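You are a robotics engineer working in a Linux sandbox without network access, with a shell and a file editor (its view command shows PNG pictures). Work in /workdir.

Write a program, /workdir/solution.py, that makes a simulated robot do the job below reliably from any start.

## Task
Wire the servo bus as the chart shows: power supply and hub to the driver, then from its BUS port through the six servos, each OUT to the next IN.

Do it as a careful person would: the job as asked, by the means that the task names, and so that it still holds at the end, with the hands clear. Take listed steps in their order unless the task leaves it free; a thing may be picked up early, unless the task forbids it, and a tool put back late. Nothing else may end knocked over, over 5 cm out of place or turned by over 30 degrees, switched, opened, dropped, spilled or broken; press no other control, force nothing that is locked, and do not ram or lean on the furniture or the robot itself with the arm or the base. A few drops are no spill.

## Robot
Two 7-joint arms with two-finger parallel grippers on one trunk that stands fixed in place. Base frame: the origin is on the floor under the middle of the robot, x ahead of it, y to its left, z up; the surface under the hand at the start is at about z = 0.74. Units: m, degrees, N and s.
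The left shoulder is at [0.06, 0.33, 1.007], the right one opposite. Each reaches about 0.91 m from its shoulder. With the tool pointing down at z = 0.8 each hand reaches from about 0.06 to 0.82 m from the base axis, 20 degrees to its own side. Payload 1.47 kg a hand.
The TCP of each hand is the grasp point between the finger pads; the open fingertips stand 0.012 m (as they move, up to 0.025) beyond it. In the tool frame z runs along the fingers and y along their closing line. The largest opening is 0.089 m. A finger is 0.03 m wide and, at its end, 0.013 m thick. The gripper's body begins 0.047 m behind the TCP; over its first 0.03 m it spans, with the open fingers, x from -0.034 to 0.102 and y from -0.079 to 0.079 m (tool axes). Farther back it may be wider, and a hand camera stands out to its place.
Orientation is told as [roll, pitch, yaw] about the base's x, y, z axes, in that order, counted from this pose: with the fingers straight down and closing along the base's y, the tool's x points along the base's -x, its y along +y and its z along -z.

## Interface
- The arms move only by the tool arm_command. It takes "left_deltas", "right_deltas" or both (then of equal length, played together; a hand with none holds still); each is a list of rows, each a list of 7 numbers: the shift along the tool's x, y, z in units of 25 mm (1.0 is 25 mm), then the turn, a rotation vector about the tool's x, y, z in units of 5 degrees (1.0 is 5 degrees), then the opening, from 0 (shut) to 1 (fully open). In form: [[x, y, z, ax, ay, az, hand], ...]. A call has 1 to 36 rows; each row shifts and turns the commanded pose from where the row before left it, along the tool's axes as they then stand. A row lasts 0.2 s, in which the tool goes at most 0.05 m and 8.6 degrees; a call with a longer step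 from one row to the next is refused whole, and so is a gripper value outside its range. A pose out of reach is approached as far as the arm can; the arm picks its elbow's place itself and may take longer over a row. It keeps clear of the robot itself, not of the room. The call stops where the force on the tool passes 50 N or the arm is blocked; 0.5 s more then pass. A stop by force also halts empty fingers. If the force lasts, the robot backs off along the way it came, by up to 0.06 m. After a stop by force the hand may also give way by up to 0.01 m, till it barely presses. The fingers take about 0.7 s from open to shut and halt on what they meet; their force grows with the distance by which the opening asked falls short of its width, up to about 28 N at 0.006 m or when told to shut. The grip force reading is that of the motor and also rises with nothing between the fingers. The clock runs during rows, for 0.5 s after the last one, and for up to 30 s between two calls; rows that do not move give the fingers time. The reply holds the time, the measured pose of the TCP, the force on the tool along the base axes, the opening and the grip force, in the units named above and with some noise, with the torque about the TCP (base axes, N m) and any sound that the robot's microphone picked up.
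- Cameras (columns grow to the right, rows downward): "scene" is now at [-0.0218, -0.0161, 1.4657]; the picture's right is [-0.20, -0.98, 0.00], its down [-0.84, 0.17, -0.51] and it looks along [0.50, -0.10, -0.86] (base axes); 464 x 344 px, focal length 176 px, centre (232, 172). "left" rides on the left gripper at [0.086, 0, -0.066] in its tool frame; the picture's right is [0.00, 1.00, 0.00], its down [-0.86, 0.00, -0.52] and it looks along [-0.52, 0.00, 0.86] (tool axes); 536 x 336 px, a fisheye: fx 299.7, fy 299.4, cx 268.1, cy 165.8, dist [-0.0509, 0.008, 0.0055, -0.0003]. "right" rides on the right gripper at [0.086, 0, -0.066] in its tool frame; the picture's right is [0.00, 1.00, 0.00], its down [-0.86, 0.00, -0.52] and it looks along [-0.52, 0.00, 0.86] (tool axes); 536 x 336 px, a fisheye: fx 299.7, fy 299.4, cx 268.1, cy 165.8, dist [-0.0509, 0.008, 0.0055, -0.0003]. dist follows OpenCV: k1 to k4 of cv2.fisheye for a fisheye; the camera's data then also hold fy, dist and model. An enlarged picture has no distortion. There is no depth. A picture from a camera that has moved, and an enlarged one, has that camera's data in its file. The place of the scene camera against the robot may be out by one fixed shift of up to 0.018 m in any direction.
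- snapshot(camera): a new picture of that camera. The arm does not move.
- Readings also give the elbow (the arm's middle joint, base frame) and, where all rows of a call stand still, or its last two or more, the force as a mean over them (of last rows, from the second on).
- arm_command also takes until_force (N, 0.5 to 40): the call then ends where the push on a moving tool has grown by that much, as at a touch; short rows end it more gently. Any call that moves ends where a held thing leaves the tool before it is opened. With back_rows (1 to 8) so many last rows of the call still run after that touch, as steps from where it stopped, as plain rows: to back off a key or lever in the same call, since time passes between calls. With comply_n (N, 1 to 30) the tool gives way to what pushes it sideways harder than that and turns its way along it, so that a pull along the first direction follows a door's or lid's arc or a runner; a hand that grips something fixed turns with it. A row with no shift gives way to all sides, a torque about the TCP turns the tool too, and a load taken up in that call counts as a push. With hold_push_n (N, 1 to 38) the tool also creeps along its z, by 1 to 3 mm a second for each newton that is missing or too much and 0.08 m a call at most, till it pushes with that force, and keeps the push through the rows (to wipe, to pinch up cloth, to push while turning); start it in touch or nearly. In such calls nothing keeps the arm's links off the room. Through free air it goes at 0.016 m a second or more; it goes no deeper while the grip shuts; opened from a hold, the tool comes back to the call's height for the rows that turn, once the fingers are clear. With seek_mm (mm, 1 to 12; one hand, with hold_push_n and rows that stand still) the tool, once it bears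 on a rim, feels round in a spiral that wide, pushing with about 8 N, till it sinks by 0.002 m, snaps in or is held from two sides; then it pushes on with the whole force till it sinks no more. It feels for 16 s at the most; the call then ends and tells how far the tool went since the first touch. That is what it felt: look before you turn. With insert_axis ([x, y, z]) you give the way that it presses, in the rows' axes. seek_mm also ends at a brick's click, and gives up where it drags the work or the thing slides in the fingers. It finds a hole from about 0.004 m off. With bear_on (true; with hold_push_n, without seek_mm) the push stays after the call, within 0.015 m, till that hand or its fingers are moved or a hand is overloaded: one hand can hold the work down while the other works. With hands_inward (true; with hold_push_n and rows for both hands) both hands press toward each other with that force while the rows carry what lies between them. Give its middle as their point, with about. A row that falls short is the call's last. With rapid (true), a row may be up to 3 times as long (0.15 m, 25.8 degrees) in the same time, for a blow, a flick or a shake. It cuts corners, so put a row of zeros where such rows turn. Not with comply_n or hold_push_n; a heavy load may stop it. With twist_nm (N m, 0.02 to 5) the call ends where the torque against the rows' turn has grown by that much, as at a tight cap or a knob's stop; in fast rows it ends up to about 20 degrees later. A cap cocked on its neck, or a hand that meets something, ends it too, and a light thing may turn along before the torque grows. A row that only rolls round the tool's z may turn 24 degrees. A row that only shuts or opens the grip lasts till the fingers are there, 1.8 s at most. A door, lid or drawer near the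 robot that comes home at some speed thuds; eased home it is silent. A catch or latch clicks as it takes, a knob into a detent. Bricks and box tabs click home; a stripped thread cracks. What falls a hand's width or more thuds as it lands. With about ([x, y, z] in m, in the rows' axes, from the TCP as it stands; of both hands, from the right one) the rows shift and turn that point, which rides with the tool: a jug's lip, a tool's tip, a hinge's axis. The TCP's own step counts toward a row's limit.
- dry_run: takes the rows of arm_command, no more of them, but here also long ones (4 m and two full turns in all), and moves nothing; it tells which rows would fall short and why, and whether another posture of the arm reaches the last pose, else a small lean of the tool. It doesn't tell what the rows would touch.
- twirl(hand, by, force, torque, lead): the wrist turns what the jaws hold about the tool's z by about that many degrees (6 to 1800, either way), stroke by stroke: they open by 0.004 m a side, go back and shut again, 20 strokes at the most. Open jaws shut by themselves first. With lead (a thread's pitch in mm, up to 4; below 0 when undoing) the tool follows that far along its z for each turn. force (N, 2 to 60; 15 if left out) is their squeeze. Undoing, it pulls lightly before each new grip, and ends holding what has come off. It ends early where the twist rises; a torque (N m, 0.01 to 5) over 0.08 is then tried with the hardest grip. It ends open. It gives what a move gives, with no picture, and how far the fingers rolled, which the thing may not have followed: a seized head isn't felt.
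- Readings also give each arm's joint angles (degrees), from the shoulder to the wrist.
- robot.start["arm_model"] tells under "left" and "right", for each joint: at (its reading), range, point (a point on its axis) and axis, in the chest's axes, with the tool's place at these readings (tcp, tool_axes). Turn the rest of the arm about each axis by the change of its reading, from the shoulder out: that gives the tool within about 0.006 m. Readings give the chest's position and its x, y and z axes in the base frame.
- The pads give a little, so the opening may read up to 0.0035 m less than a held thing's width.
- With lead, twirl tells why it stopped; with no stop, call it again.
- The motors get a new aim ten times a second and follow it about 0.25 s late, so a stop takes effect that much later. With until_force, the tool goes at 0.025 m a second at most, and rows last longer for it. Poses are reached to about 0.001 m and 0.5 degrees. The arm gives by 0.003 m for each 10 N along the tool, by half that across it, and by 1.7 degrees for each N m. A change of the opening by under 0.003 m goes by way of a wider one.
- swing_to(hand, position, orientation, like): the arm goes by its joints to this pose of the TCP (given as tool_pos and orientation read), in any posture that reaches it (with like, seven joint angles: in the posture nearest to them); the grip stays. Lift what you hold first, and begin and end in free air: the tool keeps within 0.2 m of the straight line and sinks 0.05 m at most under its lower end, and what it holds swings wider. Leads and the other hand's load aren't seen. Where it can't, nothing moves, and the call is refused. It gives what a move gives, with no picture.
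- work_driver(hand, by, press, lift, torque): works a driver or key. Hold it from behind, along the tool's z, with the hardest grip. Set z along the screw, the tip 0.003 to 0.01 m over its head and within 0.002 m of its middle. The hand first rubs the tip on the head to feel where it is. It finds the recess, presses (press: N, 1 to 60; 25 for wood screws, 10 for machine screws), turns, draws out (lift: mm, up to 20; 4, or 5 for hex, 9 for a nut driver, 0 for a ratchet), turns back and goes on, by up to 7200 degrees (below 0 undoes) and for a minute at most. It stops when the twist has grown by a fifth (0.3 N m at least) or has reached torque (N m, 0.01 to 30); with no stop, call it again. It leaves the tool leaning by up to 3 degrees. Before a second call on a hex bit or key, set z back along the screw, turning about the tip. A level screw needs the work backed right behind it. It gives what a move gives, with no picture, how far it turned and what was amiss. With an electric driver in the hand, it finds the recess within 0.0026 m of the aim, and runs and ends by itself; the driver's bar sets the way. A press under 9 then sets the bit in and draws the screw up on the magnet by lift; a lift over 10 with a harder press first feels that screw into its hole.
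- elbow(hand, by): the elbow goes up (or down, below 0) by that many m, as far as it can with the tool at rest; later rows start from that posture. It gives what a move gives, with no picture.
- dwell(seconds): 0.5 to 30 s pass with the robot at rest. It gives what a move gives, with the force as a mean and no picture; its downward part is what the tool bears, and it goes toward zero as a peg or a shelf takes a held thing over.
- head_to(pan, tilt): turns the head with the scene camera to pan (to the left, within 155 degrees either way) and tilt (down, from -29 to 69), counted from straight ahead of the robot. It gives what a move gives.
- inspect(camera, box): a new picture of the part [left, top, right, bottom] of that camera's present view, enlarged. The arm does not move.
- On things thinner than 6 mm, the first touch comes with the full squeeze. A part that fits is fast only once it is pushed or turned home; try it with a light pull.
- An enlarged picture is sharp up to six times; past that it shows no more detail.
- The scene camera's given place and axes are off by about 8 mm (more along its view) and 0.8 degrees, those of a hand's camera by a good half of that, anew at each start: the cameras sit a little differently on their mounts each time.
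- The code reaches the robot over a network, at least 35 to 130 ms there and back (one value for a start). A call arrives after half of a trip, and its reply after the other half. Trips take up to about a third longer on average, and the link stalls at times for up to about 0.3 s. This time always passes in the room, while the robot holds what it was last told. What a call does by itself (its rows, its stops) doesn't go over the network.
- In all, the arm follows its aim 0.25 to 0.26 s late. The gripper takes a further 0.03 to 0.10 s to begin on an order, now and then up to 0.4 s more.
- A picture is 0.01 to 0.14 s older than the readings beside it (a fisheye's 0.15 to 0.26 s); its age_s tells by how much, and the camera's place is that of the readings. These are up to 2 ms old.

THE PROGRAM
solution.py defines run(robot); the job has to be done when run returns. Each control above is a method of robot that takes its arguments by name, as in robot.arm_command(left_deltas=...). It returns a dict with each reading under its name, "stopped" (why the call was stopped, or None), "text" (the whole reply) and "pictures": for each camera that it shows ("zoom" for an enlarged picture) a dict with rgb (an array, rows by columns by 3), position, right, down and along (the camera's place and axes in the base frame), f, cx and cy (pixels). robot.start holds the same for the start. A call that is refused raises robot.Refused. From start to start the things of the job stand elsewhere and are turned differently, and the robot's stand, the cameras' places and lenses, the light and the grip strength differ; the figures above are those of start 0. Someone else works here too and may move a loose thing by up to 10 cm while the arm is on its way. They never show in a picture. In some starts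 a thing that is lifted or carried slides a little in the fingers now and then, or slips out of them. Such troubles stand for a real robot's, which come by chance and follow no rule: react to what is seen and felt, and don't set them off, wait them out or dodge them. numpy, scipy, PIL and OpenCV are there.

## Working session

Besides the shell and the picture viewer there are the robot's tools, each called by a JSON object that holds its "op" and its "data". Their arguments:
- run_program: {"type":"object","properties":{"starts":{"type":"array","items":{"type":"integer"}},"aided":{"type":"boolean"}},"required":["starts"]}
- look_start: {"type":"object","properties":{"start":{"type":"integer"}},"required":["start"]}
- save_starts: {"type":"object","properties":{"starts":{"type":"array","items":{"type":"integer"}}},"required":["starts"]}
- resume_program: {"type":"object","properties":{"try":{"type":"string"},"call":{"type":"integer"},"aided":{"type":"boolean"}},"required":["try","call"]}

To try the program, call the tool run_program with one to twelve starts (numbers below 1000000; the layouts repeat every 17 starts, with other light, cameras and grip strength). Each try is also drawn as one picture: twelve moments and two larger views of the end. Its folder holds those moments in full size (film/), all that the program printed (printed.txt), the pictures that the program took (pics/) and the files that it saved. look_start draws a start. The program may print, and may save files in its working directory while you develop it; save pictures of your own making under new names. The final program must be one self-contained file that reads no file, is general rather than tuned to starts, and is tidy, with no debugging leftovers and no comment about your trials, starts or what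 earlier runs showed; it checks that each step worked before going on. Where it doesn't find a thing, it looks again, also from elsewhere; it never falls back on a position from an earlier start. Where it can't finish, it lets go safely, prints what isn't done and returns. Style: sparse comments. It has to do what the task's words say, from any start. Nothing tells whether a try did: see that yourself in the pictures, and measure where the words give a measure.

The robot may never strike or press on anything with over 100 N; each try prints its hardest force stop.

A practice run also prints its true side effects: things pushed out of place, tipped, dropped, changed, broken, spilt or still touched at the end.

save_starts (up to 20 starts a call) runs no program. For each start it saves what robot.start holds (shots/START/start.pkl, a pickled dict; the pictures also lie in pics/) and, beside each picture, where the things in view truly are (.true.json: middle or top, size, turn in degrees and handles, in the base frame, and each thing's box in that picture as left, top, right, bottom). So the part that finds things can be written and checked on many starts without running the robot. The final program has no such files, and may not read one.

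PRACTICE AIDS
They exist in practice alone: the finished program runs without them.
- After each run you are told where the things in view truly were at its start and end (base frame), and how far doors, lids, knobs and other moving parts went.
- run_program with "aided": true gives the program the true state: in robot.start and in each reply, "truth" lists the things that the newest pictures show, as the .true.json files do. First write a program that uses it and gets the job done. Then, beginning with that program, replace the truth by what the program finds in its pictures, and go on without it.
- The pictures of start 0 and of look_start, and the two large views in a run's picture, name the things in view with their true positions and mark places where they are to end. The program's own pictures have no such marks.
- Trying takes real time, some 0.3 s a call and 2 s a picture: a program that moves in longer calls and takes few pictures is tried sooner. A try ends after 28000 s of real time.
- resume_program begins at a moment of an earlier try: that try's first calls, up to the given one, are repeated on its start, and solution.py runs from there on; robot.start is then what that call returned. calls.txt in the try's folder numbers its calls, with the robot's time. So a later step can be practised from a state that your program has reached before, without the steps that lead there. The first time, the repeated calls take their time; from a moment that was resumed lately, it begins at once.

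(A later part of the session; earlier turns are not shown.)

```bash
cd /workdir && ls && ls runs runs/007_start0 && cat build.sh && wc -l src/*.py && for s in 0 1 4; do echo == $s; head -c 3000 runs/007_start$s/printed.txt | tr -d '.' | head -c 100 >/dev/null; grep -v '^\.\.\.\.' runs/007_start$s/printed.txt | head -60; done
```

```text
build.sh
geo1.py
geo2.py
geo3.py
geo4.py
geo5.py
geo6.py
kin0.py
lib0.py
mont.py
ortho0.py
pics
runs
shots
showlog.py
solution.py
src
start0
t1.py
tmp
runs:
002_start0
003_start0
004_start0
005_start0
006_start0
007_start0
007_start1
007_start4

runs/007_start0:
calls.txt
film
film.png
log.pkl
pics
printed.txt
solution.py
#!/bin/bash
# usage: build.sh parts...   (dev build)
cd /workdir; cat "$@" src/dev.py > solution.py; python3 -c "import ast;ast.parse(open('solution.py').read())"
  203 src/a_base.py
  119 src/b_rail.py
   40 src/dev.py
   33 src/z_survey.py
  395 total
== 0
#1/p0 3s left at [0.3616 0.3988 1.077] [0 -0.1 14.9] off [1.6 -1.2 -2.5] F [0.17 0.08 -0.09] open 0.0888 
#1/p0 3s right at [0.3606 -0.3979 1.078] [0 0 -14.8] off [0.6 2.1 -1.6] F [-0.58 -0.66 -0.05] open 0.0886 
#2/p1 5s guess [0.5369 0.1491 0.7742]
#4/p2 10s left at [0.4271 0.1498 0.8402] [0.1 -19.8 -0.1] off [-0.434 0.7367 -0.6077] F [0.47 -0.43 -0.1] open 0.0888 
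#5/p3 14s rim driver DC [-9.061 -12.21 -1.2] 0.6843
#5/p3 14s rim driver USB [-9.061 -11.87 -1.436] 0.6844
#5/p3 14s rim driver BUS [-9.061 -11.44 -1.717] 0.6533
#5/p3 14s rail [530.9 137.6 773.6] yaw -0.009825 mounts [-1.459 0.7057 -1.223 4.454 -0.4402 -3.313 8.186e-16 1.61e-16 1.275e-15 5.549e-16 -2.962e-16 5.589e-16] slack [] misfit 0.1875
#6/p3 16s left at [0.4376 -0.0267 0.8026] [-0.1 -34.9 25.1] off [0.2877 -0.6783 3.662] F [0.27 -0.55 -0.04] open 0.0888 
#7/p4 19s rim servo 1 IN [-2.676 2.115 2.181] 0.837
#7/p4 19s rim servo 1 OUT [-2.676 2.179 2.107] 0.8406
#7/p4 19s rail [523.4 136.2 773.4] yaw 0.007524 mounts [5.278 -0.1138 -3.781 6.576 1.388 -1.788 -2.449e-16 -2e-16 5.496e-16 -5.092e-16 5.463e-16 2.723e-17] slack [-0.1834] misfit 0.1767
#8/p4 21s left at [0.4319 0.0587 0.8071] [0.3 -30 -25.2] off [-0.2892 0.1702 -0.5556] F [-0.35 0.65 -0.03] open 0.0888 
#9/p5 23s rim servo 1 IN [1.767 1.305 -1.068] 0.8596
#9/p5 23s rim servo 1 OUT [1.767 1.233 -1.054] 0.8429
#9/p5 24s rail [525.3 139.8 774.4] yaw 0.09052 mounts [3.078 5.118 -3.884 12 0.7718 2.82 -4.47e-20 7.396e-20 3.611e-20 5.503e-20 2.574e-20 -1.328e-20] slack [1.354] misfit 0.6035
#10/p5 26s left at [0.4694 0.0412 0.8556] [-0.1 -3 -20.1] off [-0.325 -0.2133 -0.8329] F [0.03 0.63 0.02] open 0.0888 
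#11/p6 28s rim servo 1 IN [1.336 -2.032 -0.6567] 0.8613
#11/p6 28s rim servo 1 OUT [1.336 -2.101 -0.6664] 0.837
#11/p6 28s rail [524.8 139 770.9] yaw 0.04256 mounts [5.906 5.251 0.7164 13.08 -7.069 7.111 1.599e-18 -5.105e-19 -3.508e-19 4.847e-19 7.011e-19 -4.886e-20] slack [0.988] misfit 3.463
#12/p6 30s left at [0.4617 -0.0163 0.8513] [-0.3 -7.9 30.1] off [-0.8988 -0.3503 -0.3384] F [0.37 -0.11 -0.02] open 0.0888 
#13/p7 32s rim servo 1 IN [-2.793 -1.564 -0.472] 0.7996
#13/p7 32s rim servo 1 OUT [-2.793 -1.465 -0.8053] 0.8188
#13/p7 32s rail [525.6 134.7 776.1] yaw -0.3123 mounts [4.617 1.127 -3.25 12.06 -13.33 9.677 -5.765e-19 -2.03e-19 -6.907e-20 1.9e-19 3.226e-19 6.556e-20] slack [0.5571] misfit 3.238
#14/p7 34s left at [0.46 0.0142 0.7895] [0.1 -19.9 -0.1] off [-1.268 -1.012 -0.6829] F [-0.2 -0.11 -0.21] open 0.0888 
#15/p8 36s rim servo 1 IN [0 0.02359 -0.8178] 0.8725
#15/p8 36s rim servo 1 OUT [0 -0.01274 -0.8395] 0.8634
#15/p8 36s rail [525.2 134.7 775.4] yaw -0.1587 mounts [2.637 0.8307 -5.711 11.6 3.858 7.945 -2.353e-18 -5.097e-19 7.152e-19 -2.474e-18 4.689e-20 -3.366e-19] slack [0.5344] misfit 3.148
#16/p8 38s left at [0.4386 0.2268 0.8333] [0.1 -15.3 9.8] off [0.07146 2.458 -1.24] F [0.11 0.59 0.13] open 0.0888 
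#17/p9 40s rim hub USB [-0.8678 0.1085 0.4889] 0.6511
#17/p9 40s rail [525.2 134.7 775.4] yaw -0.1627 mounts [2.645 0.8273 -5.687 11.57 3.823 7.938 -3.295e-19 4.922e-20 3.009e-19 -2.95e-19 6.193e-20 -5.141e-19] slack [0.2453 0.531] misfit 3.033
#18/p9 41s left at [0.4392 0.3041 0.8344] [0.2 -14.7 10] off [0.4318 -0.2468 -0.1227] F [0.04 0.57 0.09] open 0.0888 
#19/p10 43s rim supply OUT [0.8614 0.416 -0.8576] 0.8486
#19/p10 43s rail [525.1 134.6 775.7] yaw -0.07322 mounts [2.449 0.7467 -6.222 11.74 4.972 7.496 3.967e-18 7.902e-19 3.938e-19 2.992e-19 4.922e-19 -7.233e-19] slack [0.204 0.5346 0.1685] misfit 2.958
#20/p10 45s left at [0.401 0.2153 0.9981] [-0.1 8 5] off [0.9457 0.6561 2.39] F [-0.91 -0.25 0.67] open 0.0888 
#22/p11 49s left at [0.3988 -0.0066 0.9969] [0 8 5] off [-1.254 -1.244 1.19] F [-0.04 -0.39 -0.16] open 0.0888 
#24/p12 53s left at [0.3604 0.3971 1.048] [0 -0.1 15] off [0.4 -2.9 -1.5] F [-0.51 0.49 -0.11] open 0.0888 
#25/p12 55s right at [0.4172 -0.1598 0.8435] [0 -20.1 -0.1] off [1.904 3.556 1.182] F [0.36 0.92 -0.19] open 0.0886 
#26/p13 57s rim servo 3 IN [-11.3 -0.3717 5.314] 0.8526
#26/p13 57s rim servo 3 OUT [-11.3 -0.4229 5.213] 0.8663
#26/p13 58s rail [525.1 134.6 775.7] yaw -0.07427 mounts [2.454 0.7433 -6.231 11.72 4.947 7.495 -8.878 0.3365 8.914 1.375 -0.017 -1.8] slack [0.204 0.5336 -0.01338 0.1688] misfit 2.779
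#27/p13 59s right at [0.4331 -0.1203 0.8012] [0.3 -35 -25] off [1.988 -0.5559 0.09758] F [0.03 0.02 -0.03] open 0.0886 
#28/p14 62s rim servo 3 IN [-3.114e-15 -1.149 -0.1054] 0.8445
#28/p14 62s rim servo 3 OUT [-3.114e-15 -1.293 -0.1094] 0.8483
#28/p14 62s rail [524.8 134.9 775] yaw -0.1328 mounts [3.131 0.3869 -5.437 9.318 3.467 6.384 -8.914 7.282 9.78 18.02 1.353 11.93] slack [0.1257 0.3518 1.838 0.1074] misfit 2.728
#29/p14 64s right at [0.4324 -0.2052 0.8097] [-0.1 -30.1 24.8] off [-0.5677 -1.401 0.4111] F [-0.04 -0.18 -0.11] open 0.0886 
#30/p15 66s rim servo 3 IN [0 0.9195 -0.1775] 0.9017
#30/p15 66s rim servo 3 OUT [0 0.9883 -0.1007] 0.8646
#30/p15 66s rail [524.7 135.1 773.9] yaw -0.2726 mounts [4.21 0.01556 -4.067 6.71 0.3742 5.623 -7.68 4.143 9.511 7.535 4.212 5.769] slack [0.08497 0.1731 1.191 0.1168] misfit 3.046
#31/p15 68s right at [0.4672 -0.1838 0.8549] [-0.1 -3.2 20] off [-0.3195 -1.772 -0.9961] F [-0.12 0.27 0.34] open 0.0886 
#32/p16 70s rim servo 3 IN [0 0.03272 -0.122] 0.7949
#32/p16 70s rim servo 3 OUT [0 -0.02687 0.0005319] 0.8783
#32/p16 71s rail [524.7 135.1 774] yaw -0.2726 mounts [4.206 0.008956 -4.133 6.703 0.373 5.604 -7.779 4.149 9.495 7.248 4.305 6.551] slack [0.08516 0.1733 1.125 0.117] misfit 2.91
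#33/p16 72s right at [0.4602 -0.1265 0.8556] [-0.2 -7.9 -29.9] off [-0.8051 -0.6795 0.8752] F [0.01 0.03 0.14] open 0.0886 
#34/p17 74s rim servo 3 IN [-1.16e-15 -0.06321 -0.358] 0.8949
#34/p17 74s rim servo 3 OUT [-1.16e-15 -0.07652 -0.3731] 0.887
#34/p17 75s rail [524.7 135.1 774.3] yaw -0.2754 mounts [4.17 0.01093 -4.482 6.7 0.3168 5.576 -8.033 4.526 9.043 6.829 5.101 6.482] slack [0.0877 0.1757 1.592 0.1209] misfit 2.786
#35/p17 77s right at [0.4595 -0.1624 0.7886] [0.1 -19.8 0.1] off [-0.1415 -1.08 0.236] F [-0.09 0 -0.22] open 0.0886 
#36/p18 79s rim servo 3 IN [0 -0.159 0.307] 0.8686
#36/p18 79s rim servo 3 OUT [0 -0.1912 0.2554] 0.8618
== 1
#1/p0 3s left at [0.3596 0.3998 1.079] [0.1 -0.2 15.1] off [-0.4 -0.2 -0.8] F [0.38 0.76 0.26] open 0.0888 
#1/p0 3s right at [0.3603 -0.4003 1.081] [-0.2 -0.1 -14.7] off [0.3 -0.3 1.4] F [-0.03 -0.13 -0.26] open 0.0889 
#2/p1 5s guess [0.7295 0.08677 0.7742]
#4/p2 10s left at [0.62 0.0861 0.8414] [-0.1 -19.9 -0.2] off [-0.1192 -0.6711 0.5923] F [0.51 -0.35 -0.1] open 0.0888 
#5/p3 13s rim driver DC [-4.523 -0.4195 -0.1951] 0.681
#5/p3 13s rim driver USB [-4.523 -0.5776 -0.07721] 0.6855
#5/p3 13s rim driver BUS [-4.523 -0.7109 0.03063] 0.6902
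#5/p3 13s rail [724.9 86.22 774.3] yaw 0.008563 mounts [-0.6113 0.03581 0.4431 -1.602 -0.01891 1.694 -7.015e-16 3.495e-17 -1.066e-17 7.022e-17 1.014e-16 4.951e-16] slack [] misfit 0.0329
#6/p3 16s left at [0.632 -0.0776 0.8003] [0.1 -35.2 25.2] off [0.5905 -0.1928 0.6366] F [0.05 -0.43 -0.09] open 0.0888 
#7/p4 18s rim servo 1 IN [-3.105e-15 0.1865 0.5823] 0.8219
#7/p4 18s rim servo 1 OUT [-3.105e-15 0.2332 0.5529] 0.828
#7/p4 18s rail [723.2 87.47 775] yaw 0.03171 mounts [0.7455 1.374 -0.7662 -1.133 0.01952 1.76 -2.275e-16 7.853e-17 2.524e-16 1.519e-16 -3.889e-16 7.475e-16] slack [-0.435] misfit 0.08558
#8/p4 20s left at [0.6314 0.0093 0.8095] [-0.3 -30.1 -24.9] off [-0.7034 -0.2607 0.2536] F [-0.27 -0.3 0.23] open 0.0888 
#9/p5 22s rim servo 1 IN [1.761 -0.003039 -0.9405] 0.8549
#9/p5 22s rim servo 1 OUT [1.761 -0.1671 -0.915] 0.8896
#9/p5 23s rail [723.9 90.23 774.6] yaw 0.0701 mounts [0.07122 5.373 -0.4306 2.686 1.143 5.337 2.154e-18 -4.864e-19 4.999e-18 -1.26e-19 1.031e-18 -6.426e-19] slack [0.3366] misfit 0.4133
#10/p5 24s left at [0.6675 -0.0095 0.8564] [0.2 -3 -20.3] off [-0.786 -0.3767 -0.2112] F [-0.38 0.21 0.45] open 0.0888 
#11/p6 26s rim servo 1 IN [1.338 -0.2958 0.6414] 0.8621
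#11/p6 26s rim servo 1 OUT [1.338 -0.2579 0.6056] 0.8669
#11/p6 26s rail [723.3 90.56 768.8] yaw 0.3764 mounts [3.613 4.242 5.782 -0.1522 -4.514 -0.7908 -1.759e-20 -7.839e-19 7.623e-19 5.168e-19 -2.494e-19 7.89e-20] slack [0.3189] misfit 0.6777
#12/p6 28s left at [0.6611 -0.0656 0.8495] [0 -7.8 30.1] off [-0.7107 -0.513 -0.02861] F [0.02 0.3 0.18] open 0.0888 
#13/p7 30s rim servo 1 IN [-3.723 -1.066 -0.7608] 0.7944
#13/p7 30s rim servo 1 OUT [-3.723 -1.163 -0.9833] 0.8456
#13/p7 31s rail [723.7 85.18 774.4] yaw 0.05203 mounts [0.7329 -3.231 -0.2524 -6.757 -0.1123 -6.56 1.011e-18 1.776e-19 5.121e-19 -3.561e-19 -6.426e-20 2.463e-20] slack [-0.2411] misfit 2.501
#14/p7 33s left at [0.6608 -0.0349 0.7883] [0 -19.9 0] off [0.6691 0.1565 -0.1303] F [-0.15 -0.53 -0.09] open 0.0888 
#15/p8 35s rim servo 1 IN [0 -0.09871 -0.1423] 0.8511
#15/p8 35s rim servo 1 OUT [0 -0.123 -0.1211] 0.861
#15/p8 35s rail [723.6 85.15 774.1] yaw 0.07244 mounts [0.4647 -2.688 -0.4925 -4.929 2.373 -4.946 1.749e-17 -9.842e-18 8.422e-19 1.745e-18 -7.618e-18 2.533e-18] slack [-0.1874] misfit 2.3
#16/p8 36s left at [0.6342 0.175 0.8335] [0.1 -14.9 9.9] off [-2.31 0.1854 0.1996] F [-0.05 0.52 0.04] open 0.0888 
#17/p9 38s rim hub USB [0 -0.298 -0.08542] 0.6561
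#17/p9 38s rail [723.6 85.14 774.2] yaw 0.106 mounts [0.4226 -2.743 -0.6314 -4.889 2.652 -5.267 -9.949e-20 4.052e-19 2.338e-19 -5.84e-20 -5.178e-21 -1.204e-20] slack [-0.3177 -0.1888] misfit 2.224
#18/p9 40s left at [0.6361 0.2541 0.8342] [0.1 -15 9.9] off [-0.1344 -0.702 0.8116] F [0.06 0.46 0.45] open 0.0888 
#19/p10 41s rim supply OUT [1.726 -0.448 -0.8353] 0.8379
#19/p10 42s rail [723.6 85.14 774.2] yaw 0.07679 mounts [0.483 -2.685 -0.5024 -4.881 2.301 -4.942 -7.823e-19 -3.232e-19 -4.842e-19 2.41e-19 -1.826e-20 7.423e-21] slack [-0.2983 -0.1808 -0.7348] misfit 2.146
#20/p10 43s left at [0.5977 0.1644 0.9937] [0 7.8 4.9] off [-0.9118 -0.7405 -0.4529] F [-0.6 -0.08 0.15] open 0.0888 
#22/p11 47s left at [0.5985 -0.0372 0.9953] [0 7.8 4.9] off [-0.1118 17.66 1.147] F [0.3 -0.1 0.1] open 0.0888 
#24/p12 51s left at [0.3591 0.4016 1.048] [-0.1 0.2 15.1] off [-0.9 1.6 -1.6] F [-0.08 0.33 0.01] open 0.0888 
#25/p12 53s right at [0.6141 -0.1226 0.8402] [-0.1 -20.1 -0.1] off [-0.4145 1.259 -0.5605] F [0.79 0.22 -0.06] open 0.0889 
#26/p13 55s rim servo 2 IN [-6.307e-15 -2.004 2.982] 0.7846
#26/p13 55s rim servo 2 OUT [-6.307e-15 -2.062 3.144] 0.7438
#26/p13 56s rail [723.6 85.14 774.2] yaw 0.07764 mounts [0.4783 -2.689 -0.519 -4.883 2.315 -4.948 0.6199 1.716 3.055 -3.304 0.6248 1.735] slack [-0.2984 -0.1808 -0.0681 -0.7351] misfit 2.017
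#27/p13 57s right at [0.6305 -0.0798 0.7992] [0 -35 -24.9] off [0.1607 0.5044 -0.3492] F [0.5 0.25 0.16] open 0.0889 
#28/p14 60s rim servo 2 IN [-3.107e-15 -0.09927 0.3463] 0.7721
#28/p14 60s rim servo 2 OUT [-3.107e-15 -0.1201 0.3403] 0.7703
#28/p14 60s rail [723.6 85.12 774.2] yaw 0.0686 mounts [0.5508 -2.652 -0.5491 -4.807 2.122 -4.671 1.773 2.348 5.082 -1.906 -8.872 5.088] slack [-0.2978 -0.17 -0.2225 -0.7321] misfit 1.928
#29/p14 61s right at [0.6335 -0.1674 0.8081] [0.1 -30.1 24.8] off [0.858 -0.77 -0.3808] F [0.05 -0.15 0.12] open 0.0889 
#30/p15 63s rim servo 2 IN [1.783 1.247 -0.4337] 0.8299
#30/p15 63s rim servo 2 OUT [1.783 1.102 -0.4861] 0.8621
#30/p15 64s rail [723.5 85.08 773.9] yaw 0.03197 mounts [0.8423 -2.464 -0.1927 -4.487 1.511 -3.644 2.203 0.8791 4.808 -5.428 -7.635 1.021] slack [-0.2922 -0.1318 -0.3772 -0.7175] misfit 1.9
#31/p15 65s right at [0.6679 -0.1453 0.8563] [0 -2.9 20.1] off [0.07536 -0.6993 0.4189] F [0.12 -0.48 0.19] open 0.0889 
#32/p16 67s rim servo 2 IN [1.385 0.2018 -0.3239] 0.738
#32/p16 67s rim servo 2 OUT [1.385 0.1134 -0.2195] 0.8253
#32/p16 67s rail [723.6 85.18 773.1] yaw 0.04721 mounts [0.7552 -2.479 0.575 -4.431 1.989 -4.41 3.784 2.662 6.093 -5.984 -13.62 5.343] slack [-0.2868 -0.1472 0.6869 -0.717] misfit 1.928
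#33/p16 69s right at [0.6617 -0.0872 0.8542] [0.1 -8 -30.1] off [0.2684 -0.04264 0.2803] F [-0.05 -0.25 0.04] open 0.0889 
#34/p17 72s rim servo 2 IN [-1.19e-15 -0.4866 -0.5876] 0.8055
#34/p17 72s rim servo 2 OUT [-1.19e-15 -0.5903 -0.4563] 0.7988
#34/p17 72s rail [723.5 85.16 773.1] yaw 0.01692 mounts [0.9706 -2.349 0.6083 -4.315 1.409 -3.579 3.433 3.541 5.801 -7.479 -11.42 8.52] slack [-0.2878 -0.1269 1.281 -0.7104] misfit 1.964
#35/p17 73s right at [0.66 -0.122 0.7873] [0.1 -19.9 0.2] off [0.09134 0.5548 0.08929] F [-0.21 -0.09 0.05] open 0.0889 
#36/p18 75s rim servo 2 IN [0 -0.0875 -0.1349] 0.8866
#36/p18 75s rim servo 2 OUT [0 -0.1905 -0.3123] 0.8284
== 4
#1/p0 4s left at [0.361 0.3999 1.08] [0 0 14.9] off [1 -0.1 0] F [-0.08 -0.05 -0.12] open 0.0888 
#1/p0 4s right at [0.3602 -0.3987 1.08] [-0.1 -0.1 -14.8] off [0.2 1.3 -0.2] F [-0.32 -0.56 -0.13] open 0.0885 
#2/p1 5s guess [0.734 0.231 0.7742]
#4/p2 10s left at [0.6259 0.2308 0.8403] [-0.1 -20 0.2] off [1.271 -0.1928 -0.5077] F [0.73 -0.36 -0.57] open 0.0888 
#5/p3 13s rim driver DC [-9.049 5.611 4.237] 0.7329
#5/p3 13s rim driver USB [-9.049 5.64 4.666] 0.7394
#5/p3 13s rim driver BUS [-9.049 5.799 5.104] 0.703
#5/p3 13s rail [726.6 236.1 775.4] yaw 0.03437 mounts [-0.03363 -0.3202 3.362 -5.809 0.5128 7.054 -2.236e-16 -1.312e-16 -1.898e-16 7.773e-16 7.562e-16 1.914e-17] slack [] misfit 0.1275
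#6/p3 16s left at [0.6309 0.1337 0.8177] [0.9 -29.2 14.8] off [-2.237 61.18 16.9] F [0 0.2 -0.4] open 0.0888 
#7/p4 18s rim servo 1 IN [-3.335e-15 1.658 0.6704] 0.8907
#7/p4 18s rim servo 1 OUT [-3.335e-15 1.618 0.708] 0.8939
#7/p4 18s rail [722 236 775.5] yaw 0.02688 mounts [4.328 -0.5375 1.677 -6.201 0.388 6.925 3.498e-16 -3.081e-16 6.387e-16 3.763e-17 7.792e-16 -2.313e-16] slack [0.4218] misfit 0.1152
#8/p4 20s left at [0.6294 0.1592 0.8092] [0.1 -29.8 -25] off [-1.416 0.2527 -0.6228] F [-0.25 0.17 -0.13] open 0.0888 
#9/p5 22s rim servo 1 IN [0 0.1646 -0.4535] 0.8986
#9/p5 22s rim servo 1 OUT [0 0.2412 -0.4469] 0.8826
#9/p5 23s rail [722.6 238.4 774.4] yaw 0.01687 mounts [4.325 2.459 2.989 -4.582 -0.367 8.976 6.658e-21 -3.643e-20 -1.568e-19 2.173e-20 -2.827e-20 -4.186e-20] slack [0.5999] misfit 0.4087
#10/p5 24s left at [0.6667 0.1394 0.8556] [0 -3.2 -20] off [-0.1478 0.08783 -0.7875] F [0.11 -0.44 0.15] open 0.0888 
#11/p6 26s rim servo 1 IN [0 -0.6737 0.4648] 0.8652
#11/p6 26s rim servo 1 OUT [0 -0.5628 0.4648] 0.8687
#11/p6 26s rail [722.1 237.2 771.9] yaw -0.1097 mounts [6.2 3.713 5.438 1.281 -2.988 18.47 -8.48e-19 -4.794e-19 5.774e-20 -1.278e-19 -1.049e-19 5.778e-20] slack [0.6953] misfit 1.277
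#12/p6 27s left at [0.6625 0.1057 0.854] [0.6 -5.8 8.4] off [2.9 23.81 1.343] F [0.8 -0.6 -0.3] open 0.0888 
#13/p7 29s rim servo 1 IN [-1.008 -2.464 -0.672] 0.8189
#13/p7 29s rim servo 1 OUT [-1.008 -2.506 -0.7967] 0.8492
#13/p7 29s rail [724.6 233.8 781.4] yaw -0.2831 mounts [3.855 0.05118 -4.566 -0.7614 -7.039 19.41 2.234e-18 -2.998e-19 1.736e-19 -3.942e-19 1.584e-18 5.115e-19] slack [-0.6741] misfit 4.396
#14/p7 31s left at [0.6603 0.1135 0.7959] [-0.3 -20 0.2] off [-0.01588 0.4154 0.4377] F [0.11 0.24 -0.29] open 0.0888 
#15/p8 32s rim servo 1 IN [0 1.197 0.03858] 0.8248
#15/p8 32s rim servo 1 OUT [0 0.7169 -0.007088] 0.8742
#15/p8 33s rail [723.7 233.7 778.4] yaw -0.4088 mounts [4.349 -1.925 -1.417 -8.305 -4.711 15.04 7.765e-19 2.011e-18 1.883e-18 4.976e-19 -4.936e-19 1.035e-19] slack [-0.2647] misfit 4.835
#16/p8 34s left at [0.6377 0.323 0.8383] [0 -15 10.1] off [0.2767 -0.3597 0.7506] F [-0.05 0.34 0.15] open 0.0888 
#17/p9 36s rim hub USB [-2.605 0.3328 0.7295] 0.6749
#17/p9 37s rail [723.2 233.7 779.2] yaw -0.1285 mounts [3.864 -2.521 -2.579 -8.793 -2.493 11.99 -1.548e-18 -9.662e-19 8.61e-19 2.966e-19 5.575e-19 -1.049e-18] slack [0.6188 -0.344] misfit 4.664
#18/p9 38s left at [0.6369 0.4043 0.8401] [0 -15 10.1] off [0.2578 0.9626 1.742] F [0.25 0.35 -0.23] open 0.0888 
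#19/p10 40s rim supply OUT [0 -0.311 -0.1809] 0.8363
#19/p10 40s rail [723.1 233.7 779.4] yaw -0.0801 mounts [3.739 -2.608 -2.807 -8.866 -1.957 11.38 1.676e-18 7.414e-19 -2.44e-19 6.092e-19 -2.624e-18 -4.592e-19] slack [0.5976 -0.3556 -0.3503] misfit 4.503
#20/p10 41s left at [0.5985 0.3136 0.9996] [-0.1 8 4.9] off [0.3598 -0.09271 0.2418] F [-0.37 -0.21 0.36] open 0.0888 
#22/p11 45s left at [0.5955 0.0942 0.9987] [-0.3 8 4.9] off [-2.64 0.5073 -0.6582] F [-0.26 -1.28 0.7] open 0.0888 
#24/p12 49s left at [0.3615 0.4004 1.051] [0.1 -0.1 15.1] off [1.5 0.4 1.3] F [-0.34 0.32 0.08] open 0.0888 
#25/p12 51s right at [0.6128 -0.1533 0.8444] [-0.1 -19.9 0] off [-0.4218 0.006907 -1.566] F [0.57 0.32 -0.04] open 0.0885 
#26/p13 53s rim servo 4 IN [3.802 11.33 -14.91] 0.8004
#26/p13 53s rim servo 4 OUT [3.802 11.19 -14.89] 0.8223
#26/p13 54s rail [723.1 233.7 779.3] yaw -0.07911 mounts [3.758 -2.512 -2.706 -8.724 -1.885 11.6 -1.982 -9.637 -13.78 3.314 -2.356 3.723] slack [0.5939 -0.3448 0.326 -0.354] misfit 4.241
#27/p13 55s right at [0.6292 -0.1105 0.8055] [-0.1 -34.9 -25.1] off [0.1719 -1.184 0.8648] F [0.05 0.18 -0.21] open 0.0885 
#28/p14 58s rim servo 4 IN [-2.725 1.989 -0.6694] 0.8492
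#28/p14 58s rim servo 4 OUT [-2.725 2.131 -0.5415] 0.838
#28/p14 58s rail [723.7 234.6 780.3] yaw 0.047 mounts [2.592 -3.087 -3.851 -12.59 0.1597 6.657 -8.564 -11 -18.31 -5.023 23.03 -7.148] slack [0.6017 -0.6719 1.455 -0.3651] misfit 3.801
#29/p14 60s right at [0.6314 -0.1943 0.8146] [0.1 -30.3 25] off [-1.43 -0.8251 0.02509] F [-0.45 0.08 0.4] open 0.0885 
#30/p15 62s rim servo 4 IN [-1.686 0.6806 0.5443] 0.8322
#30/p15 62s rim servo 4 OUT [-1.686 0.6497 0.824] 0.8631
#30/p15 62s rail [722.9 234 778.3] yaw -0.05878 mounts [3.917 -1.672 -1.791 -7.382 -1.048 13.59 -6.647 -15.23 -16.78 -22.74 23.62 -14.06] slack [0.5692 -0.2324 2.298 -0.3812] misfit 4.061
#31/p15 63s right at [0.6668 -0.1714 0.8613] [-0.2 -3 19.9] off [0.09169 -0.4274 1.024] F [-0.25 -0.36 -0.08] open 0.0885 
#32/p16 65s rim servo 4 IN [1.207 -1.16 2.044] 0.7388
#32/p16 65s rim servo 4 OUT [1.207 -1.11 2.249] 0.8466
#32/p16 66s rail [722.6 235.9 775.7] yaw 0.1509 mounts [3.949 0.7914 0.1522 -4.923 3.561 14.73 -1.715 -9.979 -12.76 -12.19 5.062 -4.46] slack [0.535 -0.05713 2.274 -0.4517] misfit 4.92
#33/p16 67s right at [0.6619 -0.1126 0.8554] [-0.2 -8 -30] off [0.5902 0.2562 -1.068] F [0.03 0.18 -0.14] open 0.0885 
#34/p17 69s rim servo 4 IN [0.8999 0.06225 -0.07373] 0.86
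#34/p17 69s rim servo 4 OUT [0.8999 -0.02186 -0.1808] 0.8495
#34/p17 70s rail [722.6 236.2 775.7] yaw 0.1933 mounts [3.799 0.8966 0.0738 -5.125 4.379 13.86 -1.223 -10.82 -12.51 -10.88 2.43 -6.35] slack [0.5343 -0.08242 1.255 -0.4601] misfit 4.805
#35/p17 71s right at [0.661 -0.1498 0.789] [0.3 -19.8 -0.3] off [0.7068 -0.2287 -0.738] F [0.27 -0.1 0.07] open 0.0885 
#36/p18 74s rim servo 4 IN [0 -0.406 0.34] 0.8388
#36/p18 74s rim servo 4 OUT [0 -0.7736 0.1509] 0.823
```

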